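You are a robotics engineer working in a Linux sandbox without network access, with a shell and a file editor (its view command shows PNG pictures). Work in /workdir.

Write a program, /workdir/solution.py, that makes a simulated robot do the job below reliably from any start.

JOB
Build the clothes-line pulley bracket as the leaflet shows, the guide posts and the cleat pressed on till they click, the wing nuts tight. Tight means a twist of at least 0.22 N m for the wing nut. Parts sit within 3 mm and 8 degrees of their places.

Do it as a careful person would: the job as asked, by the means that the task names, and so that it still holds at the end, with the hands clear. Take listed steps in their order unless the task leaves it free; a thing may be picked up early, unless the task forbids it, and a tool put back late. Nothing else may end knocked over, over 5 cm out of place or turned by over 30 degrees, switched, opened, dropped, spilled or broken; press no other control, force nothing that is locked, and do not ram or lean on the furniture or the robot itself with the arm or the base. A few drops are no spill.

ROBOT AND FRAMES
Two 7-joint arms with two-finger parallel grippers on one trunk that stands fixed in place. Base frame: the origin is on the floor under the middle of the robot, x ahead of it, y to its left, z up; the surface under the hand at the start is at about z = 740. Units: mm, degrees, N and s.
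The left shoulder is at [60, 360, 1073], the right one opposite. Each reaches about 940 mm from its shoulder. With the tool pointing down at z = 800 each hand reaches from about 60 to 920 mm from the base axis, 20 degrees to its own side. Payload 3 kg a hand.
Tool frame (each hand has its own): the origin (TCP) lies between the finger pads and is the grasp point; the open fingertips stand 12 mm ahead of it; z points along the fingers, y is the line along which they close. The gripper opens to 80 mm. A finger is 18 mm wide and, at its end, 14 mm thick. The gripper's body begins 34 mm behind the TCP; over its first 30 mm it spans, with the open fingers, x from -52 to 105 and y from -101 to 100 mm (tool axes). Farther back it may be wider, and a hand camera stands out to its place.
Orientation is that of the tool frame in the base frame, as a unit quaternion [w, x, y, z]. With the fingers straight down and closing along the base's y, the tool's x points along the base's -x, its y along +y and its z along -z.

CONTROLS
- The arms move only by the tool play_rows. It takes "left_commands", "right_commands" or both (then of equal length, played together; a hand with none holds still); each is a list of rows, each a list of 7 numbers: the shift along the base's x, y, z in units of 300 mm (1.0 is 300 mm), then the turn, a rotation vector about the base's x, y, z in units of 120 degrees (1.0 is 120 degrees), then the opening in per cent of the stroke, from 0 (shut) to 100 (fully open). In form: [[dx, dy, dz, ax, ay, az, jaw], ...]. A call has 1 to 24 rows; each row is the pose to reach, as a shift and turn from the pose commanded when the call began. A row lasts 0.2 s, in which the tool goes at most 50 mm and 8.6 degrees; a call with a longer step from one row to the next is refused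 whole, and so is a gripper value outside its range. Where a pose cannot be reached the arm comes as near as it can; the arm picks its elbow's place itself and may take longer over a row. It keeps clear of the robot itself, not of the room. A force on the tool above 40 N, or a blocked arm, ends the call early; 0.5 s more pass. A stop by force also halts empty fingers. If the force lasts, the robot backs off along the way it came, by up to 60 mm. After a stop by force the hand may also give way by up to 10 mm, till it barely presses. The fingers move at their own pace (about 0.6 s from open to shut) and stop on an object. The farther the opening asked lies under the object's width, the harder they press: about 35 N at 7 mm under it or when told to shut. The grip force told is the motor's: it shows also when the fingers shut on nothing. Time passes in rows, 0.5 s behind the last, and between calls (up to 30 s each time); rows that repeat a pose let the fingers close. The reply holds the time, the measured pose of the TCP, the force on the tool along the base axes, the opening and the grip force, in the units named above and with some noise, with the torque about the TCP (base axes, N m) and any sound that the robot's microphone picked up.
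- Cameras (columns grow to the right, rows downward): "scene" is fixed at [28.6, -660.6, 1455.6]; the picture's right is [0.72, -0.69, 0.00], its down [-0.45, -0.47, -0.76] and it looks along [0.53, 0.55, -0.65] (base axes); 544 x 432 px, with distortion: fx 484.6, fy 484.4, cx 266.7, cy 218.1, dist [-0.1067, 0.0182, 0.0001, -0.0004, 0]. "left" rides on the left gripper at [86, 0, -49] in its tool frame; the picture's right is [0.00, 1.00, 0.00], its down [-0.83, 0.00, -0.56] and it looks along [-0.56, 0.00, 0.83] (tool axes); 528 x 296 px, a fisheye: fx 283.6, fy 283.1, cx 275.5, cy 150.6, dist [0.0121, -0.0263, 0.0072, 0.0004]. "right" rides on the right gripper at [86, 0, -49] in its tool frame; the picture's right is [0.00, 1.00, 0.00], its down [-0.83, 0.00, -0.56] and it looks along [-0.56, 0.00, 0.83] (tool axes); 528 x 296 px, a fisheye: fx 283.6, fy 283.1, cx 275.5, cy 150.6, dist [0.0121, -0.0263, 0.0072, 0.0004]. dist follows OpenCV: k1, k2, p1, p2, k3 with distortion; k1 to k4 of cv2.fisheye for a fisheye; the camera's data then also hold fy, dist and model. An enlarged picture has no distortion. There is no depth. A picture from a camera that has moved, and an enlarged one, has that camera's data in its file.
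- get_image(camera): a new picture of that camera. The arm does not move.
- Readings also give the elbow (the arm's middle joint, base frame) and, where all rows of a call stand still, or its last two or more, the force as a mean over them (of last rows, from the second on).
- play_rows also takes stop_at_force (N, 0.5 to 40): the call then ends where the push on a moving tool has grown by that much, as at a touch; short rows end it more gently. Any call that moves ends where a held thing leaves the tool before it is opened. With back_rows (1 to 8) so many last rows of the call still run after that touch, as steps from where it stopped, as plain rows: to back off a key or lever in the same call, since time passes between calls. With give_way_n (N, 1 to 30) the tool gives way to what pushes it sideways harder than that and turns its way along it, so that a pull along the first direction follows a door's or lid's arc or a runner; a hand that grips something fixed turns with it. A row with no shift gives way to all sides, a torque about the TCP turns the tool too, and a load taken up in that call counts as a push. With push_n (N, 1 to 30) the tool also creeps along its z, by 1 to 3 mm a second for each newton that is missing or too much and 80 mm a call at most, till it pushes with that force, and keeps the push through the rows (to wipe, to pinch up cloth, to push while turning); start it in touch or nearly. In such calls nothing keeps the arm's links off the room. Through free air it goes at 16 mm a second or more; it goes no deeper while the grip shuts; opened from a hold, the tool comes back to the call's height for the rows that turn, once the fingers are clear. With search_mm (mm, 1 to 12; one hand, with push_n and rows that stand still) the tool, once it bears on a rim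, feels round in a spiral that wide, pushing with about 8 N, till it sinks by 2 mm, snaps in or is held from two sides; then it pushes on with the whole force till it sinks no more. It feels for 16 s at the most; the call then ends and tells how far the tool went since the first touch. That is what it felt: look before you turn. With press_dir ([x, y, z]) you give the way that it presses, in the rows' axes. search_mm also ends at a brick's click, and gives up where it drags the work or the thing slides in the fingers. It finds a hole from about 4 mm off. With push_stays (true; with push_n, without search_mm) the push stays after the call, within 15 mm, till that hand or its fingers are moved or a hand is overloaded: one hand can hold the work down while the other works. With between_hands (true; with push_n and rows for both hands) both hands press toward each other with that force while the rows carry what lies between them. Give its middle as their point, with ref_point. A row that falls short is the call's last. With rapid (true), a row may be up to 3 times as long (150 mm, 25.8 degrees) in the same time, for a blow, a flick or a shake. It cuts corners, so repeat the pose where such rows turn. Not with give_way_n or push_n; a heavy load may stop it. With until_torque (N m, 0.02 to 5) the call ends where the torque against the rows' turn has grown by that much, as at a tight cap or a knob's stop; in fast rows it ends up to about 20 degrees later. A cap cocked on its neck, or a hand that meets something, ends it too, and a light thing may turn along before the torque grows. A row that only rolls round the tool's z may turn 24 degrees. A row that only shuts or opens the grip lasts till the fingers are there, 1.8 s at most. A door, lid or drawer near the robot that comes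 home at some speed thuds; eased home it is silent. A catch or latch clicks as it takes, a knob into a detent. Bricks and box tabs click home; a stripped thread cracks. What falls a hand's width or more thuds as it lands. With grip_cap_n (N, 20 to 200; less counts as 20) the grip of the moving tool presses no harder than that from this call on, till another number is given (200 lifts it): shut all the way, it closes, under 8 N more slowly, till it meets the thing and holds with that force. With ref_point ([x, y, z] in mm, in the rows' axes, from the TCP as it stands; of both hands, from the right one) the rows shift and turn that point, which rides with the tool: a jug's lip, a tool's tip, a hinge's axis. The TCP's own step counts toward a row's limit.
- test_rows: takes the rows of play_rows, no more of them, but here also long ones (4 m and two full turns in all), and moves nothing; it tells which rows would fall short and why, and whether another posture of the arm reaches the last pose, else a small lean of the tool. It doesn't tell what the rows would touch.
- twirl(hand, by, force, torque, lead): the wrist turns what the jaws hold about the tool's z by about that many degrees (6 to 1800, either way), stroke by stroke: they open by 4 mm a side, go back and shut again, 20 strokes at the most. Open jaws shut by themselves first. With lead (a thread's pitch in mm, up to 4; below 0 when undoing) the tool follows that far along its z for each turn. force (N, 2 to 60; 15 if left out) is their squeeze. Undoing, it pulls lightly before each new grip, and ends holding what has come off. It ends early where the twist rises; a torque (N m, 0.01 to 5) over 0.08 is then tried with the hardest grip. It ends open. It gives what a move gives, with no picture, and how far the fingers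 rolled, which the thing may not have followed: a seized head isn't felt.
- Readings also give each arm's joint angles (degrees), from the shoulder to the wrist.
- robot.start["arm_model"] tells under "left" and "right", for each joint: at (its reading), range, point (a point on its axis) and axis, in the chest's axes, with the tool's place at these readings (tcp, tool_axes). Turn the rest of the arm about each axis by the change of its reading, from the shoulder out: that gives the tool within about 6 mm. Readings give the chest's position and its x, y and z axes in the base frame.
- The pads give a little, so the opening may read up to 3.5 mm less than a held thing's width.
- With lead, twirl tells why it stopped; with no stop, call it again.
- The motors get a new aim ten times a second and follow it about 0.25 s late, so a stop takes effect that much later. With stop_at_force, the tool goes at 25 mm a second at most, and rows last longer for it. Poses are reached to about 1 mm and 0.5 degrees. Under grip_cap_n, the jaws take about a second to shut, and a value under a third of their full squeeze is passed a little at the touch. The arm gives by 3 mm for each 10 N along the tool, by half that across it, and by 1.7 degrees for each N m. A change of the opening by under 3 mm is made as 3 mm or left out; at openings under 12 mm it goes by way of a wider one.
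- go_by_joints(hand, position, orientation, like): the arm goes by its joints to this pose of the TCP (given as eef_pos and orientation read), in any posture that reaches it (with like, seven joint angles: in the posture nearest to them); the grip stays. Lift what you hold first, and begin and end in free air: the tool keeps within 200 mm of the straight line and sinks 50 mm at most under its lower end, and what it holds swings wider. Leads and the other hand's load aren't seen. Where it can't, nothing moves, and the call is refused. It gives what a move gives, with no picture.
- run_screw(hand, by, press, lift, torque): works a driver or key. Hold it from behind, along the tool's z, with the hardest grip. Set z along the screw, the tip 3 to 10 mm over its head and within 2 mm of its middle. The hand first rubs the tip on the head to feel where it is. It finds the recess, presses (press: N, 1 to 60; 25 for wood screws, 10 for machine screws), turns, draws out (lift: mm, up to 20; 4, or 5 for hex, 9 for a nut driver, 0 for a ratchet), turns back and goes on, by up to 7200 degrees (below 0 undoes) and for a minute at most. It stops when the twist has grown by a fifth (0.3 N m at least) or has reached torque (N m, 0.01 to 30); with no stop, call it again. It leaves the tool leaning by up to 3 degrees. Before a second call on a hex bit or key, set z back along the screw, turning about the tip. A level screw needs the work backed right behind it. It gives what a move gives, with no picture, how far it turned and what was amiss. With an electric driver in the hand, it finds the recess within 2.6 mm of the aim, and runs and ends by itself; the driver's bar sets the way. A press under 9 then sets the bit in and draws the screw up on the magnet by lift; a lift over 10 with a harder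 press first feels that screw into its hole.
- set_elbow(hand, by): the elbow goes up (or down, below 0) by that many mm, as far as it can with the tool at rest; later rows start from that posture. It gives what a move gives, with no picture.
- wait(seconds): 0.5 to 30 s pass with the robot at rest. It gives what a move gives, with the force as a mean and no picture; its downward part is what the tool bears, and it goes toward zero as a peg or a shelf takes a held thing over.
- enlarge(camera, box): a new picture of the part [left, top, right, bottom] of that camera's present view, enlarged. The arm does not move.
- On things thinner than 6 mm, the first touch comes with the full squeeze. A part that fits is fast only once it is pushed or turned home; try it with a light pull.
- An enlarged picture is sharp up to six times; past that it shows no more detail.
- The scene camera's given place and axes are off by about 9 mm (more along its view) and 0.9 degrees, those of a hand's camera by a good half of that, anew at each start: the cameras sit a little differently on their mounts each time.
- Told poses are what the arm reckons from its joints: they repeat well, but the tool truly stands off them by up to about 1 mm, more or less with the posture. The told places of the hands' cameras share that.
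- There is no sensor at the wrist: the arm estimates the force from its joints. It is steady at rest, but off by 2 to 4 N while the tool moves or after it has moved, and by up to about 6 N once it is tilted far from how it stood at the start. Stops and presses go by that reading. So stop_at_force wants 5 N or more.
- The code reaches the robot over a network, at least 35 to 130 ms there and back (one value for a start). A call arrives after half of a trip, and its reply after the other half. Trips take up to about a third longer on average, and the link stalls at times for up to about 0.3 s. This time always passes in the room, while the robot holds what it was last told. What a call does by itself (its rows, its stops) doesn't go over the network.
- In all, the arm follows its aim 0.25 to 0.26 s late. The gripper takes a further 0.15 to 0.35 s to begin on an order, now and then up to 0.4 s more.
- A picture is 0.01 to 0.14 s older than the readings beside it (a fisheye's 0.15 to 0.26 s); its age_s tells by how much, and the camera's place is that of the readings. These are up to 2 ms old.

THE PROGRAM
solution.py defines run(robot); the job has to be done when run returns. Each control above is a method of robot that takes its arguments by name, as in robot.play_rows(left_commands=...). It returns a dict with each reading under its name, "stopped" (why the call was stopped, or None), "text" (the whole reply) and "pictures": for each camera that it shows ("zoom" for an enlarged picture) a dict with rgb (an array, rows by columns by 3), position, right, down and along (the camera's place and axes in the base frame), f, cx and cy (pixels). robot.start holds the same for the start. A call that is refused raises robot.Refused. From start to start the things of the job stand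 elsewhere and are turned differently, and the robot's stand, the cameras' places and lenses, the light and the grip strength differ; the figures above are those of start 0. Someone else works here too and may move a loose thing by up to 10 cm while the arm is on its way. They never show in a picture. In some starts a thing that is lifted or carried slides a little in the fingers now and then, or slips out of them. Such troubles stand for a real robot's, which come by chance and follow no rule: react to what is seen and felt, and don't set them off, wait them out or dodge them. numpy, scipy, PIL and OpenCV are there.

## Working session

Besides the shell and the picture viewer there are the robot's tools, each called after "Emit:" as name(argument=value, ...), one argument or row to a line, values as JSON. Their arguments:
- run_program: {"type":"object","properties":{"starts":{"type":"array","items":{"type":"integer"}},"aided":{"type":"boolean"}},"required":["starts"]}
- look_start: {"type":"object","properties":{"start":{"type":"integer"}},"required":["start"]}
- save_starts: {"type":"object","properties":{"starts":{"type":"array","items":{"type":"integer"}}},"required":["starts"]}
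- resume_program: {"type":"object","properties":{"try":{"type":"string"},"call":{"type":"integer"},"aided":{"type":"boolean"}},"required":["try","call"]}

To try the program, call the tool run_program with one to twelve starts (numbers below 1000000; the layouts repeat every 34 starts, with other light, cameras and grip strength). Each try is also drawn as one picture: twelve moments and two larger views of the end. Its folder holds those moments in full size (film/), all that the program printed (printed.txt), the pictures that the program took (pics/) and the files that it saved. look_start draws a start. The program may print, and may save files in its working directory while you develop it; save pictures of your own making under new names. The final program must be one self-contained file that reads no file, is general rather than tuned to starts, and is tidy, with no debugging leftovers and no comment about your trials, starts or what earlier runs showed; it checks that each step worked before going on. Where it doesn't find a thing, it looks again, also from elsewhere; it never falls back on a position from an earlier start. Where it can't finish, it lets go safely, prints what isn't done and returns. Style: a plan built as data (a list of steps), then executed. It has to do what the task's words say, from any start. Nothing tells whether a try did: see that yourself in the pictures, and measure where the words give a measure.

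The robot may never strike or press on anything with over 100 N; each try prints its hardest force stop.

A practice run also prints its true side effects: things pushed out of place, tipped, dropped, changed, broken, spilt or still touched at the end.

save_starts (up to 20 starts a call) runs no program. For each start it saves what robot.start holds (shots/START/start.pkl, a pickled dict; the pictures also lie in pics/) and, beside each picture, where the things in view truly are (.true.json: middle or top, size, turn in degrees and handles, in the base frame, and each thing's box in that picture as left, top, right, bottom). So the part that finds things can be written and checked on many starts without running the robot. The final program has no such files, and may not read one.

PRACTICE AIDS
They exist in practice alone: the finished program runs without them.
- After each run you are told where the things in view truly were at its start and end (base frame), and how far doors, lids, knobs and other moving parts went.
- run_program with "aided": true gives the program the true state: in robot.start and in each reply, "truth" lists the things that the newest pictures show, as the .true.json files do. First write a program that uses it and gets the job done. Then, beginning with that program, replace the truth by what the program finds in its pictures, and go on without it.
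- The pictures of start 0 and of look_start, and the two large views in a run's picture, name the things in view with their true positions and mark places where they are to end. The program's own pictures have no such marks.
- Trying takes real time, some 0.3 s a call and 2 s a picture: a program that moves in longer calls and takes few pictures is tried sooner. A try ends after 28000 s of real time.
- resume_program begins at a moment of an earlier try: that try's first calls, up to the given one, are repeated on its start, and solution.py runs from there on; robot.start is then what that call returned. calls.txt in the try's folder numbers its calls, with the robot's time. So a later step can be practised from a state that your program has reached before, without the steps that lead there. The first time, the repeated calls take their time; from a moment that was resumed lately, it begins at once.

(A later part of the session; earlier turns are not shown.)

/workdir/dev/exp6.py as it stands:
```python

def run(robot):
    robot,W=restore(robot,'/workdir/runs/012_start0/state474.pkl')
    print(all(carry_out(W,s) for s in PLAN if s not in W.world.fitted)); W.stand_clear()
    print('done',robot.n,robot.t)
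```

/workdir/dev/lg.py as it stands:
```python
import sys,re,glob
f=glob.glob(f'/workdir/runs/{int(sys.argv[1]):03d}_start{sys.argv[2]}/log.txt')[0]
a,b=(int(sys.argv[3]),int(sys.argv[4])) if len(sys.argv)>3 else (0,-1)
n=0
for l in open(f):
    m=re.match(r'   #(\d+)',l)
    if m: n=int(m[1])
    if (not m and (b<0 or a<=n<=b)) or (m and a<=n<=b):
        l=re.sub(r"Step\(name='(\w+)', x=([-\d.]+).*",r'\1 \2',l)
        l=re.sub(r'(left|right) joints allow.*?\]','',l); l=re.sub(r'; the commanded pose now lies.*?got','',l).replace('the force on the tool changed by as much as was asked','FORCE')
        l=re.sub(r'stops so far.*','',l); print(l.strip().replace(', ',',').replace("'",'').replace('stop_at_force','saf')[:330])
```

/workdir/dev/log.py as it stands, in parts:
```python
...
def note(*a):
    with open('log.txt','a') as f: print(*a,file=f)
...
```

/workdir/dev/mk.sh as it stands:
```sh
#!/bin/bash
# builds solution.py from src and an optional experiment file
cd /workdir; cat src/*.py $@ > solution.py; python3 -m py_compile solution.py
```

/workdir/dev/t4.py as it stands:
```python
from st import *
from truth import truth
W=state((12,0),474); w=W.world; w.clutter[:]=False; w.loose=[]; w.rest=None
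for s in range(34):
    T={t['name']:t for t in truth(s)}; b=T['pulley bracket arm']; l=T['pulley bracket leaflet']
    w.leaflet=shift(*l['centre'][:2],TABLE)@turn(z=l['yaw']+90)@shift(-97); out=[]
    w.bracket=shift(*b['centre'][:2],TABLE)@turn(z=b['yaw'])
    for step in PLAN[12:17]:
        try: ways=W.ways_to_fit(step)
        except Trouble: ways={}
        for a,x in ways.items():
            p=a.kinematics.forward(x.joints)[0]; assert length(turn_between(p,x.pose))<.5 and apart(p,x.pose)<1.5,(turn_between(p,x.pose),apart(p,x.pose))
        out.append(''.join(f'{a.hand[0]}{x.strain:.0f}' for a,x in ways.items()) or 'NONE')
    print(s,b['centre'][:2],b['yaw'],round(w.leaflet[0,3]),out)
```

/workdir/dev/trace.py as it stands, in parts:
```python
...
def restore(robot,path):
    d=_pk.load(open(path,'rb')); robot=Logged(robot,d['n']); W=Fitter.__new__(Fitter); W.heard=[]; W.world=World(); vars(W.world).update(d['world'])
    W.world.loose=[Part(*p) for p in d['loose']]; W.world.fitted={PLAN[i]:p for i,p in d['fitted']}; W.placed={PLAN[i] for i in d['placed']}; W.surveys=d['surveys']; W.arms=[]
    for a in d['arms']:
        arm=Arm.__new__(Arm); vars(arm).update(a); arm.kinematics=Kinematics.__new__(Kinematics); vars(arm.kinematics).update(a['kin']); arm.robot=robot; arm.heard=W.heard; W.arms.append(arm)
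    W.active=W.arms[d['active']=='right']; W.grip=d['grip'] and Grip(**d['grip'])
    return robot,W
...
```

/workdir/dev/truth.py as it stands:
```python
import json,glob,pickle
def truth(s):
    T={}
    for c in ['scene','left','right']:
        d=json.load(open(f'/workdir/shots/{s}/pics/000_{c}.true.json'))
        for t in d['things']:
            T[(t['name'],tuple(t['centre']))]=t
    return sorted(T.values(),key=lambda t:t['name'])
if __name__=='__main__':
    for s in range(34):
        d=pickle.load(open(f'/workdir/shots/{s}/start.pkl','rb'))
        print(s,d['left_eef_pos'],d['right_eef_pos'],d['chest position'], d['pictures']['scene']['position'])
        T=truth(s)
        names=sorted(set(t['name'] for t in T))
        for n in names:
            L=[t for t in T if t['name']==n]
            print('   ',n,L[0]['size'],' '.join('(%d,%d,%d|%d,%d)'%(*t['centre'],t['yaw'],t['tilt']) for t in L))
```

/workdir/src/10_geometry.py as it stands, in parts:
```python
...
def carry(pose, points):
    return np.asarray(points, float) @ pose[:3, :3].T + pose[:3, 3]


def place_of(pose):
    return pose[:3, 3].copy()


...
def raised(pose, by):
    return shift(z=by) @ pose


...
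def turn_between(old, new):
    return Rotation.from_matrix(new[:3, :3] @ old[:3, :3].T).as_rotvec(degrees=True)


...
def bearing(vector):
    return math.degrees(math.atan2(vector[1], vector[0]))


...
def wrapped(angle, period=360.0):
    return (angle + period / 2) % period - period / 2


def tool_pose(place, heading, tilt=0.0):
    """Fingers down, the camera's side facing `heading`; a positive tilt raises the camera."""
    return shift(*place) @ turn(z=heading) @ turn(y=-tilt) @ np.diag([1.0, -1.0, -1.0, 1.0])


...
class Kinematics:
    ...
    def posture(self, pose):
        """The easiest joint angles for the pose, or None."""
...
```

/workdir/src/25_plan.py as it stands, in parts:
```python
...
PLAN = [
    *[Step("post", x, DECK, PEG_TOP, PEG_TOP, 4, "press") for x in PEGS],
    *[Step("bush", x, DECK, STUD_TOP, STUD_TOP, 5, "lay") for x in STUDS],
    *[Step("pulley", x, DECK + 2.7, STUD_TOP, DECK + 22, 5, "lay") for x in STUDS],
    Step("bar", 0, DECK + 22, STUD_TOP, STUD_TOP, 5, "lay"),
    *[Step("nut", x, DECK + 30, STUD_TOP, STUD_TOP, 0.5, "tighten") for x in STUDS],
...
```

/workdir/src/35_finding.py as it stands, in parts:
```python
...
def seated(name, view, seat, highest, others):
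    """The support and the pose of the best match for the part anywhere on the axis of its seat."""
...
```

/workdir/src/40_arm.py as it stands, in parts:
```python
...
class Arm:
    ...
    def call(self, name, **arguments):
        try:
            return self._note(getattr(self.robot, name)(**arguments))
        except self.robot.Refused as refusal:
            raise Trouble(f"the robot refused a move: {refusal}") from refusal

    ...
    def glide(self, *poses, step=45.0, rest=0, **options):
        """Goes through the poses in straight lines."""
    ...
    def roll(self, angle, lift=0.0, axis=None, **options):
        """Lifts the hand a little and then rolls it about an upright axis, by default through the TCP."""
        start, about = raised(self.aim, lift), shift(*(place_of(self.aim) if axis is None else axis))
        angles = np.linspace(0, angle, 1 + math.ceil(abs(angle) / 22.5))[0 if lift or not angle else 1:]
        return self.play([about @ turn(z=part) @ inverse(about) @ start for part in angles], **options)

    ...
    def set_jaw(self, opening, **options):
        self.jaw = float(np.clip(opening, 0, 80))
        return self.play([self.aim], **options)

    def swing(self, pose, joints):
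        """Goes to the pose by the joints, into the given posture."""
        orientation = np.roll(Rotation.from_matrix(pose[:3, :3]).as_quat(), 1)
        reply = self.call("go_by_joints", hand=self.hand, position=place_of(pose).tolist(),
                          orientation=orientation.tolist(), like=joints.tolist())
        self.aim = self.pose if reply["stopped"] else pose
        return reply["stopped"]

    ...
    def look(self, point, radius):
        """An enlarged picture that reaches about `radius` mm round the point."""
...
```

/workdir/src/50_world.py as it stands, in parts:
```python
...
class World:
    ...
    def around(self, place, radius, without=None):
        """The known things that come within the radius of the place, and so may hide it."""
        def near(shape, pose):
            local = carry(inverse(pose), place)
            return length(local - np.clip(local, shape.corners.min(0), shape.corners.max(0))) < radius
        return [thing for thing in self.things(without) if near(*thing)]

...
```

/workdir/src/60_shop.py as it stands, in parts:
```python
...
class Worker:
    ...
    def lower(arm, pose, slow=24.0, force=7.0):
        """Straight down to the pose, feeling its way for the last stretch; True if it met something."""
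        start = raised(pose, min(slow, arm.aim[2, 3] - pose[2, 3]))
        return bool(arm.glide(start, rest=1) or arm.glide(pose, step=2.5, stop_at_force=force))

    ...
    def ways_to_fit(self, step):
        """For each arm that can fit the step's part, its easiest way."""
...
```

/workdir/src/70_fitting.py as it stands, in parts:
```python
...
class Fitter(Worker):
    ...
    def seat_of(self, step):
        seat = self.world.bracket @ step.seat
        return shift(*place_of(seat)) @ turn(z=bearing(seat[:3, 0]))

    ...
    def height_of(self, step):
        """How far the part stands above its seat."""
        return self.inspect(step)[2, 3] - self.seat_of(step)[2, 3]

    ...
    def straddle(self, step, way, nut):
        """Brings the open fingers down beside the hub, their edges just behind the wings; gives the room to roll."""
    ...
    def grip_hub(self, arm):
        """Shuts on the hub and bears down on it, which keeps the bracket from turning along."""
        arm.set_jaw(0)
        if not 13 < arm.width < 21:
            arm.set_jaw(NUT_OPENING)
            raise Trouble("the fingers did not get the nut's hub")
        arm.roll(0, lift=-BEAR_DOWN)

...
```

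```bash
cd /workdir/dev; python3 -c "
from truth import *
import collections
print(collections.Counter(t['name'] for s in range(34) for t in truth(s)))
print([t for t in truth(0) if 'leaf' in t['name']])"; grep -n "leaflet" f*.py t[123].py | head -5
```

```text
Counter({'flanged bush': 136, 'line pulley': 136, 'wing nut': 136, 'guide post': 68, 'keeper bar': 34, 'pulley bracket arm': 34})
[]
t2.py:11:    leaf=find_leaflet(S); br=find_bracket(S,leaf); bar=find_bar(S,leaf,br)
t2.py:18:    leaf=find_leaflet(S); br=find_bracket(S,leaf); bar=find_bar(S,leaf,br)
t2.py:20:    P=find_parts(S,[(SHAPES['leaflet'],leaf),(SHAPES['bracket'],br),(SHAPES['bar'],bar)])
```

```bash
cd /workdir/dev; sed -i "s/; l=T\['pulley bracket leaflet'\]//; s/w.leaflet=shift(\*l.*shift(-97);/w.leaflet=shift(max(784,b['centre'][0]+200),0,TABLE);/" t4.py; python3 t4.py | paste - - | cut -c1-200; cd ..; bash dev/mk.sh dev/log.py dev/trace.py dev/exp6.py
```

```text
0 [492.0, -14.0] -93.0 784 ['l1r3', 'l1r3', 'l2r2', 'l2r1', 'l0r5']	1 [456.0, -14.0] -78.0 784 ['l6r2', 'l4r1', 'l5r1', 'l5r0', 'l0r3']
2 [541.0, -72.0] -87.0 784 ['l2r2', 'l2r1', 'l3r1', 'l3r0', 'l5r0']	3 [475.0, 138.0] 94.0 784 ['l2r2', 'l2r2', 'l5r3', 'l13r3', 'l19r8']
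4 [595.0, 1.0] -90.0 795 ['l1r2', 'l1r2', 'l2r1', 'l2r1', 'l0r0']	5 [545.0, 1.0] -90.0 784 ['l1r2', 'l1r2', 'l2r1', 'l2r1', 'l0r0']
6 [448.0, 35.0] -64.0 784 ['l21r1', 'l1r0', 'l1r0', 'l1r0', 'l0r0']	7 [492.0, -14.0] -95.0 784 ['l1r3', 'l1r3', 'l2r2', 'l2r1', 'l0r6']
8 [554.0, 120.0] -89.0 784 ['l0r2', 'l1r2', 'l1r2', 'l2r1', 'l0r0']	9 [441.0, 135.0] 121.0 784 ['l1r0', 'l1r0', 'l19r0', 'l34r0', 'r1']
10 [533.0, 33.0] -86.0 784 ['l1r2', 'l2r2', 'l2r1', 'l3r1', 'l0r0']	11 [645.0, 1.0] -90.0 845 ['l1r1', 'l1r1', 'l1r1', 'l1r1', 'l16r0']
12 [591.0, -31.0] -94.0 791 ['l1r2', 'l1r2', 'l1r1', 'l2r1', 'l0r0']	13 [545.0, -49.0] -89.0 784 ['l1r2', 'l2r1', 'l2r1', 'l3r1', 'l0r0']
14 [448.0, 294.0] -84.0 784 ['l23', 'l22r14', 'l16r3', 'l8r2', 'l3r0']	15 [420.0, 70.0] 77.0 784 ['l2r7', 'l1r6', 'l6r1', 'l11r1', 'l16r0']
16 [555.0, 7.0] -91.0 784 ['l1r2', 'l1r2', 'l2r1', 'l2r1', 'l0r0']	17 [489.0, -57.0] 93.0 784 ['l3r1', 'l3r1', 'l3r2', 'l2r2', 'l2r0']
18 [538.0, 117.0] -89.0 784 ['l0r2', 'l1r2', 'l1r2', 'l2r2', 'l0r0']	19 [549.0, -39.0] -92.0 784 ['l1r2', 'l1r2', 'l2r1', 'l2r1', 'l0r0']
20 [452.0, 17.0] 93.0 784 ['l3r1', 'l3r2', 'l2r2', 'l7r3', 'l15r0']	21 [577.0, -72.0] -86.0 784 ['l2r1', 'l2r1', 'l2r1', 'l2r0', 'r0']
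22 [594.0, 119.0] -89.0 794 ['l0', 'l1r2', 'l1r2', 'l1r1', 'l0r0']	23 [603.0, 119.0] -90.0 803 ['l0', 'l1r2', 'l1r2', 'l1r1', 'l0r0']
24 [506.0, 150.0] 75.0 784 ['l1r5', 'l0r5', 'l0r1', 'l0r8', 'l1']	25 [551.0, 22.0] -92.0 784 ['l1r2', 'l1r2', 'l1r2', 'l2r1', 'l0r0']
26 [526.0, 116.0] -85.0 784 ['l1r2', 'l1r2', 'l2r2', 'l2r1', 'l0r0']	27 [445.0, 35.0] 88.0 784 ['l3r2', 'l2r3', 'l2r3', 'l8r4', 'l15r0']
28 [590.0, 182.0] -88.0 790 ['l0', 'l0r8', 'l1r2', 'l1r1', 'l0r0']	29 [481.0, 24.0] -106.0 784 ['l0r1', 'l0r5', 'l1r5', 'l1r4', 'l0r12']
30 [551.0, 149.0] -88.0 784 ['l0r16', 'l1r2', 'l1r2', 'l2r2', 'l0r0']	31 [545.0, 1.0] -90.0 784 ['l1r2', 'l1r2', 'l2r1', 'l2r1', 'l0r0']
32 [516.0, -73.0] -103.0 784 ['l1r4', 'l1r3', 'l1r2', 'l1r3', 'l0r11']	33 [545.0, 101.0] -90.0 784 ['l0r2', 'l1r2', 'l1r2', 'l2r1', 'l0r0']
```

Emit:
resume_program(
  try="012_start0",
  call=474,
)

```text
start 0: the program ran to its end; ended at 1894 s after 865 calls; force stops 0; side effects: none; picture: runs/020_start0/film.png
truly, at the start (base frame, mm): pulley bracket arm middle [492.0, -14.0, 771.0], turned -93.0 degrees; keeper bar middle [619.0, 44.0, 758.0], turned -106.0 degrees; flanged bush middle [405.0, -185.0, 751.0], turned -95.0 degrees; line pulley middle [723.0, 162.0, 748.0], turned 140.0 degrees; flanged bush middle [624.0, -189.0, 751.0], turned -86.0 degrees; line pulley middle [337.0, 192.0, 748.0], turned 87.0 degrees; flanged bush middle [797.0, -433.0, 751.0], turned -66.0 degrees; line pulley middle [653.0, 336.0, 748.0], turned -107.0 degrees; flanged bush middle [391.0, -375.0, 751.0], turned -71.0 degrees; line pulley middle [873.0, 294.0, 748.0], turned 84.0 degrees; wing nut middle [663.0, -358.0, 748.0], turned 154.0 degrees; wing nut middle [665.0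, -151.0, 748.0], turned -180.0 degrees; wing nut middle [712.0, -240.0, 748.0], turned 169.0 degrees; wing nut middle [527.0, -379.0, 748.0], turned 92.0 degrees; guide post middle [459.0, 269.0, 747.0], turned -34.0 degrees; guide post middle [768.0, 360.0, 747.0], turned 127.0 degrees
truly, at the end (base frame, mm): pulley bracket arm middle [496.0, -12.0, 771.0], turned -92.0 degrees; keeper bar middle [496.0, -13.0, 786.0], turned -92.0 degrees; line pulley middle [498.0, 27.0, 771.0], turned 96.0 degrees; line pulley middle [501.0, 107.0, 771.0], turned 103.0 degrees; line pulley middle [494.0, -53.0, 771.0], turned -167.0 degrees; line pulley middle [491.0, -132.0, 771.0], turned -96.0 degrees; wing nut middle [491.0, -132.0, 800.0], turned 70.0 degrees; wing nut middle [501.0, 107.0, 800.0], turned -77.0 degrees; wing nut middle [497.0, 27.0, 800.0], turned -92.0 degrees; wing nut middle [494.0, -53.0, 800.0], turned 75.0 degrees; line cleat middle [488.0, -188.0, 773.0], turned 88.0 degrees; fuse box cover middle [588.0, -545.0, 771.0], turned -89.0 degrees
True
done 1339 1893.8
```

```bash
cd /workdir/dev; python3 lg.py 20 0 | grep -v '^measure_b\|^in_hand\|^measure ' | awk '/^twist/{printf "%s ",$2; next}{print}' | cut -c1-260 | head -120
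```

```text
STEP nut -120.0 call 474 t 0
pick left nut tilt -14 w=38.4
put (363.9,-60.1,740.0|yaw150.0 lean0.0 to0)
pick left nut tilt 0 w=38.7
insert foot above seat 7.5
seated nut 0.90 [-0.2,0.1,7.1,0.0,0.0,32.8]
straddle room 64 j=[  5.  24.  23. 134. -22.  25. -39.]
run_down 5 True
seated nut 0.92 [-0.1,0.1,4.2,0.0,0.0,150.1]
straddle room 182 j=[ 20.  22.   9. 135.  -8.  23.  68.]
run_down 5 True
seated nut 0.89 [-0.1,0.2,1.0,0.0,0.0,155.1]
straddle room 187 j=[ 14.  22.  14. 135. -14.  23.  78.]
0.13 0.08 0.14 0.05 0.05 0.05 0.07 0.09 0.00 0.06 0.05 0.03 0.02 0.04 0.09 0.07 0.08 snug False
seated nut 0.87 [-0.2,0.4,0.8,0.0,0.0,150.4]
straddle room 182 j=[  8.  23.  20. 135. -19.  24.  77.]
0.10 0.09 0.13 0.05 0.03 -0.02 0.15 0.12 0.08 0.04 0.08 0.27 0.36 0.45 0.53 snug True
seated nut 0.88 [-0.4,0.2,-0.3,0.0,0.0,15.2]
STEP nut -40.0 call 628 t 928.1
pick right nut tilt 0 w=14.4
put (676.3,-238.2,748.4|yaw180.0 lean90.0 to90)
pick right nut tilt -14 w=38.4
put (675.8,-226.9,740.0|yaw0.0 lean0.0 to0)
pick right nut tilt 0 w=38.7
insert foot above seat 8.4
seated nut 0.94 [-0.0,0.2,6.3,0.0,0.0,12.2]
straddle room 65 j=[ 65.  33. -22. 119.  23.  33. -48.]
run_down 5 True
seated nut 0.91 [-0.1,0.1,3.6,0.0,0.0,130.5]
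straddle room 183 j=[  49.   30.   -7.  120.    6.   30. -155.]
run_down 4 True
seated nut 0.95 [-0.1,0.2,1.4,0.0,0.0,137.2]
straddle room 10 j=[ 81.  39. -39. 117.  40.  38.  -4.]
run_down 1 True
seated nut 0.93 [-0.1,0.0,1.5,0.0,0.0,127.5]
straddle room 180 j=[  53.   31.  -11.  119.   10.   31. -156.]
0.18 0.21 0.17 0.17 0.20 0.18 0.24 0.12 0.19 0.23 0.21 0.17 0.10 0.10 0.11 0.03 0.12 0.16 0.15 0.22 0.20 0.21 0.21 0.16 0.17 0.15 0.18 0.18 0.20 0.26 0.18 0.16 0.05 snug False
seated nut 0.93 [-0.1,0.1,0.6,0.0,0.0,133.2]
straddle room 186 j=[  56.   31.  -14.  119.   14.   31. -163.]
0.10 0.10 0.09 0.05 0.04 0.16 0.14 0.17 0.16 0.15 0.18 0.25 0.13 0.14 0.15 0.06 0.12 0.06 0.12 0.14 0.08 snug False
seated nut 0.92 [-0.0,0.1,-0.1,0.0,0.0,129.5]
straddle room 182 j=[  59.   32.  -17.  119.   17.   31. -162.]
0.18 0.17 0.19 0.20 0.20 0.19 0.15 0.09 0.14 0.22 0.11 0.15 0.16 0.19 0.17 0.03 0.09 0.23 0.11 0.22 0.32 0.26 0.51 0.53 snug True
seated nut 0.92 [-0.3,0.2,-0.4,0.0,0.0,0.1]
STEP nut 40.0 call 856 t 1227.9
pick right nut tilt 0 w=14.4
put (459.7,-313.3,748.4|yaw0.0 lean90.0 to-90)
pick right nut tilt -27 w=38.4
put (459.9,-299.8,740.0|yaw90.0 lean0.0 to0)
pick right nut tilt 0 w=38.7
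insert foot above seat 7.4
seated nut 0.95 [0.0,0.3,6.2,0.0,0.0,6.0]
straddle room 65 j=[ 60.  27. -22. 130.  22.  27. -49.]
run_down 5 True
seated nut 0.93 [-0.1,0.1,3.6,0.0,0.0,128.2]
straddle room 187 j=[  42.   24.   -6.  131.    5.   25. -159.]
run_down 4 False
seated nut 0.82 [-0.5,-0.3,3.4,0.0,0.0,56.7]
straddle room 116 j=[ 56.  26. -19. 130.  19.  26. -97.]
0.16 0.15 0.20 0.15 0.03 0.17 0.06 0.14 0.03 0.13 0.12 0.14 0.17 0.23 0.22 0.18 0.18 0.14 snug False
seated nut 0.94 [-0.0,-0.2,2.5,0.0,0.0,103.2]
straddle room 162 j=[  53.   26.  -16.  130.   15.   26. -141.]
run_down 2 True
seated nut 0.94 [-0.1,0.3,1.3,0.0,0.0,123.5]
straddle room 182 j=[  54.   26.  -17.  130.   16.   26. -162.]
0.15 0.17 0.10 0.18 0.06 0.18 0.14 0.05 0.06 0.14 0.04 0.02 0.11 0.02 0.07 0.07 0.02 0.09 0.01 0.06 snug False
seated nut 0.94 [0.0,0.3,0.6,0.0,0.0,116.2]
straddle room 175 j=[  59.   26.  -21.  130.   20.   27. -157.]
0.18 0.07 0.18 0.14 0.18 0.18 0.05 0.14 0.15 0.03 0.16 0.12 0.15 0.07 0.12 0.04 0.09 -0.04 0.06 0.09 snug False
seated nut 0.93 [-0.1,0.0,0.1,0.0,0.0,123.6]
straddle room 182 j=[  61.   27.  -23.  130.   22.   27. -166.]
0.10 0.02 0.09 0.11 0.06 0.13 0.09 0.05 0.03 0.05 0.20 0.20 0.27 0.34 0.44 0.44 0.48 snug True
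seated nut 0.92 [-0.2,0.3,-0.3,0.0,0.0,167.3]
STEP nut 120.0 call 1085 t 1541.0
pick right nut tilt -14 w=38.4
put (484.1,-300.1,740.0|yaw90.0 lean0.0 to0)
pick right nut tilt 0 w=38.4
insert foot above seat 8.2
seated nut 0.94 [-0.0,-0.0,6.7,0.0,0.0,-1.2]
straddle room 65 j=[ 54.  22. -22. 138.  22.  23. -50.]
run_down 5 True
seated nut 0.95 [-0.0,0.2,3.9,0.0,0.0,120.8]
straddle room 187 j=[  40.   20.  -11.  139.   10.   21. -163.]
run_down 4 True
seated nut 0.93 [-0.1,0.2,1.2,0.0,0.0,127.9]
straddle room 14 j=[ 76.  29. -43. 136.  43.  29. -14.]
run_down 1 True
seated nut 0.94 [-0.1,0.2,1.3,0.0,0.0,114.3]
straddle room 180 j=[  49.   21.  -19.  139.   18.   22. -162.]
0.08 0.08 0.17 0.20 0.16 0.11 0.06 0.12 0.07 0.09 0.12 0.20 0.08 0.11 0.12 0.14 0.13 0.07 0.05 snug False
seated nut 0.94 [-0.0,0.2,0.6,0.0,0.0,114.9]
straddle room 181 j=[  55.   22.  -24.  138.   23.   23. -167.]
0.18 0.15 0.22 0.18 0.14 0.09 0.20 0.13 0.21 0.04 0.13 0.19 0.13 0.21 0.22 0.13 0.15 0.17 0.16 0.18 0.09 0.13 0.13 0.14 0.13 snug False
seated nut 0.93 [-0.0,0.1,0.2,0.0,0.0,106.1]
straddle room 172 j=[  60.   23.  -28.  138.   27.   23. -160.]
0.14 0.14 0.13 0.05 0.07 0.08 0.14 0.15 0.13 0.10 0.07 0.34 0.44 0.48 snug True
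seated nut 0.92 [-0.2,0.3,-0.1,0.0,0.0,162.0]
STEP cleat 176.0 call 1278 t 1799.6
pick right cleat tilt -20 w=46.2
put (737.5,-317.0,747.5|yaw55.0 lean90.0 to-35)
pick right cleat tilt -20 w=55.2
put (628.1,-300.2,740.0|yaw0.0 lean0.0 to0)
pick right cleat tilt 0 w=54.9
insert foot above seat 3.1
seated cleat 0.93 [-0.2,-0.1,2.4,0.0,0.0,0.4]
seated cleat 0.91 [-0.1,-0.2,1.0,0.0,0.0,0.5]
```

View /workdir/runs/020_start0/film.png

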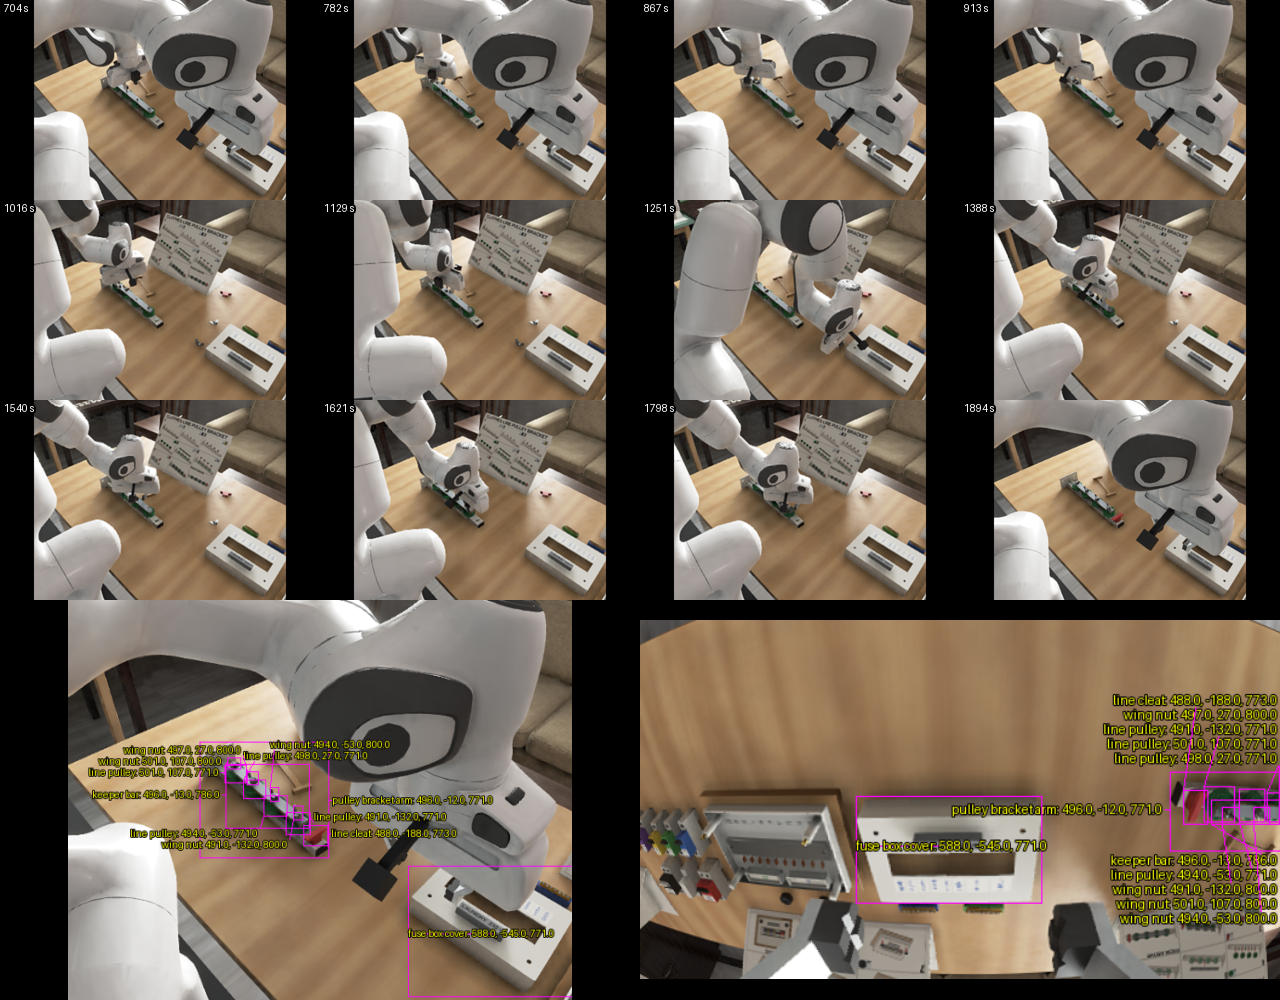

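```bash
cd /workdir/dev; cat > exp6.py <<'E'

def run(robot):
    robot,W=restore(robot,'/workdir/runs/020_start0/state1278.pkl')
    step=PLAN[15]; L,R=W.arms; way=W.ways_to_fit(step)[R]; nut=W.world.bracket@W.world.fitted.pop(step)
    top=carry(W.world.bracket,(-197.5,0,62+12)); p=tool_pose(top+(0,0,60),180); L.swing(raised(p,60),L.kinematics.posture(p)); L.set_jaw(0); W.lower(L,raised(p,-66),slow=20)
    L.glide(raised(L.aim,-9),step=2,rest=2)
    room=W.straddle(step,way,nut); note('R room',room)
    if room<130: R.roll(180); 
    arm=R; W.grip_hub(arm); a=0
    def rd(): return arm.moment[2],turn_between(arm.aim,arm.pose)[2]/1.7
    for k in range(6): arm.roll(-3); arm.roll(3) ; 
    for k in range(45):
        if arm.roll(-3) or W.heard: break
        a+=3; x=rd(); arm.call('wait',seconds=2); y=rd()
        note('R',a,'now %.2f %.2f later %.2f %.2f'%(*x,*y),'w',arm.width,'Fz',arm.force[2],W.heard)
        if k%8==7:
            arm.set_jaw(50); arm.roll(0,lift=3); v=arm.look(place_of(W.seat_of(step))+(0,0,10),40); s,p=seated('nut',v,W.seat_of(step),2,W.world.around(place_of(W.seat_of(step)),70))
            note('R nut %.2f rel %.1f'%(s,wrapped(bearing(p[:3,0])-bearing(nut[:3,0])+60,180)-60),'free %.2f %.2f'%rd()); W.grip_hub(arm)
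    note('R',W.heard); arm.set_jaw(50); arm.glide(raised(arm.aim,55),rest=1); L.glide(raised(L.aim,55)); W.height_of(step)
    print('done',robot.n,robot.t)
E
bash mk.sh dev/log.py dev/trace.py dev/exp6.py; python3 - <<'E'
import re,numpy as np
rows={'l':[],'r':[]}; last=None
for l in open('/workdir/runs/020_start0/log.txt'):
    m=re.match(r'   #\d+ [\d.]+ (\w) .*F=\[.*, (\S+)\] M=(\S+)',l)
    if m: last=m
    if l.startswith('twist'):
        t=float(l.split()[1]); M=float(last[3])
        if t<.26: rows[last[1]].append((M,2*t-M,float(last[2])))
for h,r in rows.items(): r=np.array(r); print(h,len(r),r.mean(0).round(3),r.std(0).round(3),np.corrcoef(r[:,0],r[:,1])[0,1].round(2),'autocorr',[np.corrcoef(r[1:,i],r[:-1,i])[0,1].round(2) for i in (0,1)])
E
```

```text
l 28 [-0.01   0.15   9.368] [0.066 0.056 1.053] -0.13 autocorr [np.float64(-0.01), np.float64(0.12)]
r 198 [0.078 0.184 6.275] [0.091 0.083 1.729] -0.14 autocorr [np.float64(0.45), np.float64(0.18)]
```

Emit:
resume_program(
  try="020_start0",
  call=1278,
)

```text
start 0: the program crashed; ended at 1800 s after 0 calls; force stops 0; side effects: none; picture: runs/021_start0/film.png
truly, at the start (base frame, mm): pulley bracket arm middle [492.0, -14.0, 771.0], turned -93.0 degrees; keeper bar middle [619.0, 44.0, 758.0], turned -106.0 degrees; flanged bush middle [405.0, -185.0, 751.0], turned -95.0 degrees; line pulley middle [723.0, 162.0, 748.0], turned 140.0 degrees; flanged bush middle [624.0, -189.0, 751.0], turned -86.0 degrees; line pulley middle [337.0, 192.0, 748.0], turned 87.0 degrees; flanged bush middle [797.0, -433.0, 751.0], turned -66.0 degrees; line pulley middle [653.0, 336.0, 748.0], turned -107.0 degrees; flanged bush middle [391.0, -375.0, 751.0], turned -71.0 degrees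; line pulley middle [873.0, 294.0, 748.0], turned 84.0 degrees; wing nut middle [663.0, -358.0, 748.0], turned 154.0 degrees; wing nut middle [665.0, -151.0, 748.0], turned -180.0 degrees; wing nut middle [712.0, -240.0, 748.0], turned 169.0 degrees; wing nut middle [527.0, -379.0, 748.0], turned 92.0 degrees; guide post middle [459.0, 269.0, 747.0], turned -34.0 degrees; guide post middle [768.0, 360.0, 747.0], turned 127.0 degrees
truly, at the end (base frame, mm): pulley bracket arm middle [496.0, -12.0, 771.0], turned -92.0 degrees; keeper bar middle [496.0, -13.0, 786.0], turned -92.0 degrees; line pulley middle [498.0, 27.0, 771.0], turned 96.0 degrees; line pulley middle [501.0, 106.0, 771.0], turned 103.0 degrees; line pulley middle [494.0, -53.0, 771.0], turned -167.0 degrees; line pulley middle [491.0, -133.0, 771.0], turned -96.0 degrees; wing nut middle [491.0, -133.0, 800.0], turned 70.0 degrees; wing nut middle [501.0, 107.0, 800.0], turned -77.0 degrees; wing nut middle [497.0, 27.0, 800.0], turned -92.0 degrees; wing nut middle [494.0, -53.0, 800.0], turned 75.0 degrees; guide post middle [492.0, -93.0, 771.0], turned -136.0 degrees; line cleat middle [857.0, -287.0, 747.0], turned 25.0 degrees; wooden bar rest middle [618.0, 44.0, 747.0], turned -106.0 degrees; pulley bracket leaflet middle [881.0, -11.0, 873.0], turned -89.0 degrees; fuse box cover middle [588.0, -545.0, 771.0], turned -89.0 degrees; earth terminal bar middle [725.0, -495.0, 751.0], turned -94.0 degrees
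Traceback (most recent call last):
  File "solution.py", line 1856, in run
    step=PLAN[15]; L,R=W.arms; way=W.ways_to_fit(step)[R]; nut=W.world.bracket@W.world.fitted.pop(step)
                                   ~~~~~~~~~~~~~^^^^^^
  File "solution.py", line 1500, in ways_to_fit
    raise Trouble(f"no hand reaches the {step.name}'s place")
<run_path>.Trouble: no hand reaches the nut's place
```

```bash
cd /workdir/dev; grep '^R\|^seated\|^measure_b' ../runs/021_start0/log.txt | cut -c1-150
```

```text
grep: ../runs/021_start0/log.txt: No such file or directory
```

```bash
cd /workdir/dev; sed -i 's/way=W.ways_to_fit(step)\[R\]; nut=W.world.bracket@W.world.fitted.pop(step)/nut=W.world.bracket@W.world.fitted.pop(step); way=W.ways_to_fit(step)[R]/' exp6.py; bash mk.sh dev/log.py dev/trace.py dev/exp6.py
```

```text
(no output)
```

Emit:
resume_program(
  try="020_start0",
  call=1278,
)

```text
start 0: the program crashed; ended at 1963 s after 108 calls; force stops 0; side effects: line arm is still touched; picture: runs/022_start0/film.png
truly, at the start (base frame, mm): pulley bracket arm middle [492.0, -14.0, 771.0], turned -93.0 degrees; keeper bar middle [619.0, 44.0, 758.0], turned -106.0 degrees; flanged bush middle [405.0, -185.0, 751.0], turned -95.0 degrees; line pulley middle [723.0, 162.0, 748.0], turned 140.0 degrees; flanged bush middle [624.0, -189.0, 751.0], turned -86.0 degrees; line pulley middle [337.0, 192.0, 748.0], turned 87.0 degrees; flanged bush middle [797.0, -433.0, 751.0], turned -66.0 degrees; line pulley middle [653.0, 336.0, 748.0], turned -107.0 degrees; flanged bush middle [391.0, -375.0, 751.0], turned -71.0 degrees; line pulley middle [873.0, 294.0, 748.0], turned 84.0 degrees; wing nut middle [663.0, -358.0, 748.0], turned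 154.0 degrees; wing nut middle [665.0, -151.0, 748.0], turned -180.0 degrees; wing nut middle [712.0, -240.0, 748.0], turned 169.0 degrees; wing nut middle [527.0, -379.0, 748.0], turned 92.0 degrees; guide post middle [459.0, 269.0, 747.0], turned -34.0 degrees; guide post middle [768.0, 360.0, 747.0], turned 127.0 degrees
truly, at the end (base frame, mm): pulley bracket arm middle [495.0, -13.0, 771.0], turned -94.0 degrees; keeper bar middle [495.0, -14.0, 786.0], turned -94.0 degrees; line pulley middle [498.0, 27.0, 771.0], turned 80.0 degrees; line pulley middle [502.0, 105.0, 771.0], turned 102.0 degrees; line pulley middle [493.0, -54.0, 771.0], turned -170.0 degrees; line pulley middle [488.0, -134.0, 771.0], turned -97.0 degrees; wing nut middle [487.0, -134.0, 800.0], turned -6.0 degrees; wing nut middle [502.0, 106.0, 800.0], turned -78.0 degrees; wing nut middle [497.0, 26.0, 800.0], turned -93.0 degrees; wing nut middle [492.0, -54.0, 800.0], turned 74.0 degrees; guide post middle [490.0, -94.0, 770.0], turned -137.0 degrees; line cleat middle [857.0, -287.0, 747.0], turned 25.0 degrees; wooden bar rest middle [618.0, 44.0, 747.0], turned -106.0 degrees; pulley bracket leaflet middle [881.0, -11.0, 873.0], turned -89.0 degrees; fuse box cover middle [588.0, -545.0, 771.0], turned -89.0 degrees; earth terminal bar middle [725.0, -495.0, 751.0], turned -94.0 degrees
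Traceback (most recent call last):
  File "solution.py", line 1870, in run
    note('R nut %.2f rel %.1f'%(s,wrapped(bearing(p[:3,0])-bearing(nut[:3,0])+60,180)-60),'free %.2f %.2f'%rd()); W.grip_hub(arm)
                                                                                                                  ~~~~~~~~~~^^^^^
  File "solution.py", line 1690, in grip_hub
    raise Trouble("the fingers did not get the nut's hub")
<run_path>.Trouble: the fingers did not get the nut's hub
```

```bash
cd /workdir/dev; grep '^R\|^seated\|^measure_b' ../runs/022_start0/log.txt | cut -c1-150
```

```text
R room 48.28352599882743
R 3 now 0.06 0.15 later 0.00 0.09 w 15.6 Fz 8.0 []
R 6 now -0.04 0.40 later -0.20 0.27 w 15.6 Fz 7.2 []
R 9 now 0.22 0.52 later 0.15 0.31 w 15.6 Fz 4.8 []
R 12 now 0.49 0.73 later 0.24 0.52 w 15.6 Fz 5.4 []
R 15 now 0.58 0.88 later 0.35 0.53 w 15.6 Fz 4.9 []
R 18 now 0.45 0.76 later 0.33 0.48 w 15.6 Fz 5.9 []
R 21 now 0.54 0.86 later 0.31 0.52 w 15.6 Fz 6.3 []
R 24 now 0.64 0.91 later 0.35 0.63 w 15.6 Fz 6.5 []
seated nut 0.95 [0.0, 0.1, -0.1, 0.0, 0.0, 147.8]
R nut 0.95 rel -14.2 free 0.06 0.29
R 27 now 0.84 1.10 later 0.41 0.55 w 15.6 Fz 8.6 []
R 30 now 0.71 0.95 later 0.41 0.55 w 15.9 Fz 8.0 []
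R 33 now 0.74 1.15 later 0.57 0.68 w 15.9 Fz 4.8 []
R 36 now 1.00 1.42 later 0.54 0.95 w 15.9 Fz 7.5 []
R 39 now 0.94 1.50 later 0.57 0.89 w 15.9 Fz 5.6 []
R 42 now 1.11 1.57 later 0.62 0.97 w 16.2 Fz 7.8 []
R 45 now 1.17 1.58 later 0.66 0.98 w 16.2 Fz 6.1 []
R 48 now 1.14 1.66 later 0.67 1.12 w 16.2 Fz 4.7 []
seated nut 0.92 [-0.0, 0.0, -0.3, 0.0, 0.0, 126.1]
R nut 0.92 rel -35.9 free -0.14 0.25
R 51 now 1.25 1.54 later 0.73 1.00 w 16.2 Fz 7.1 []
R 54 now 1.21 1.75 later 0.79 1.08 w 16.5 Fz 8.0 []
R 57 now 1.34 1.69 later 0.84 1.15 w 17.1 Fz 6.0 []
R 60 now 1.31 1.76 later 0.86 1.23 w 17.4 Fz 4.9 []
R 63 now 1.43 1.70 later 0.96 1.02 w 18.0 Fz 3.2 []
R 66 now 1.54 1.83 later 0.94 1.01 w 18.3 Fz 5.4 []
R 69 now 1.55 1.81 later 0.95 1.06 w 18.3 Fz 4.2 []
R 72 now 1.51 1.92 later 0.91 1.17 w 18.6 Fz 2.1 []
seated nut 0.90 [-0.4, -0.5, 0.5, 0.0, 0.0, 106.5]
R nut 0.90 rel -55.6 free 0.03 0.27
R 75 now 1.51 1.69 later 0.96 1.07 w 18.3 Fz 2.6 []
R 78 now 1.61 1.85 later 1.10 1.15 w 18.6 Fz 5.2 []
R 81 now 1.67 1.65 later 1.10 1.03 w 19.2 Fz 3.7 []
R 84 now 1.75 1.86 later 1.10 1.09 w 19.5 Fz 5.2 []
R 87 now 1.63 1.79 later 1.16 1.07 w 19.8 Fz 7.2 []
R 90 now 1.66 1.89 later 1.08 1.17 w 20.4 Fz 3.8 []
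R 93 now 1.70 2.08 later 1.09 1.39 w 20.7 Fz 4.3 []
R 96 now 1.73 1.92 later 1.18 1.25 w 21.0 Fz 4.8 []
seated nut 0.43 [0.1, 0.1, 3.1, 0.0, 0.0, 68.6]
R nut 0.43 rel -93.5 free 0.13 0.08
```

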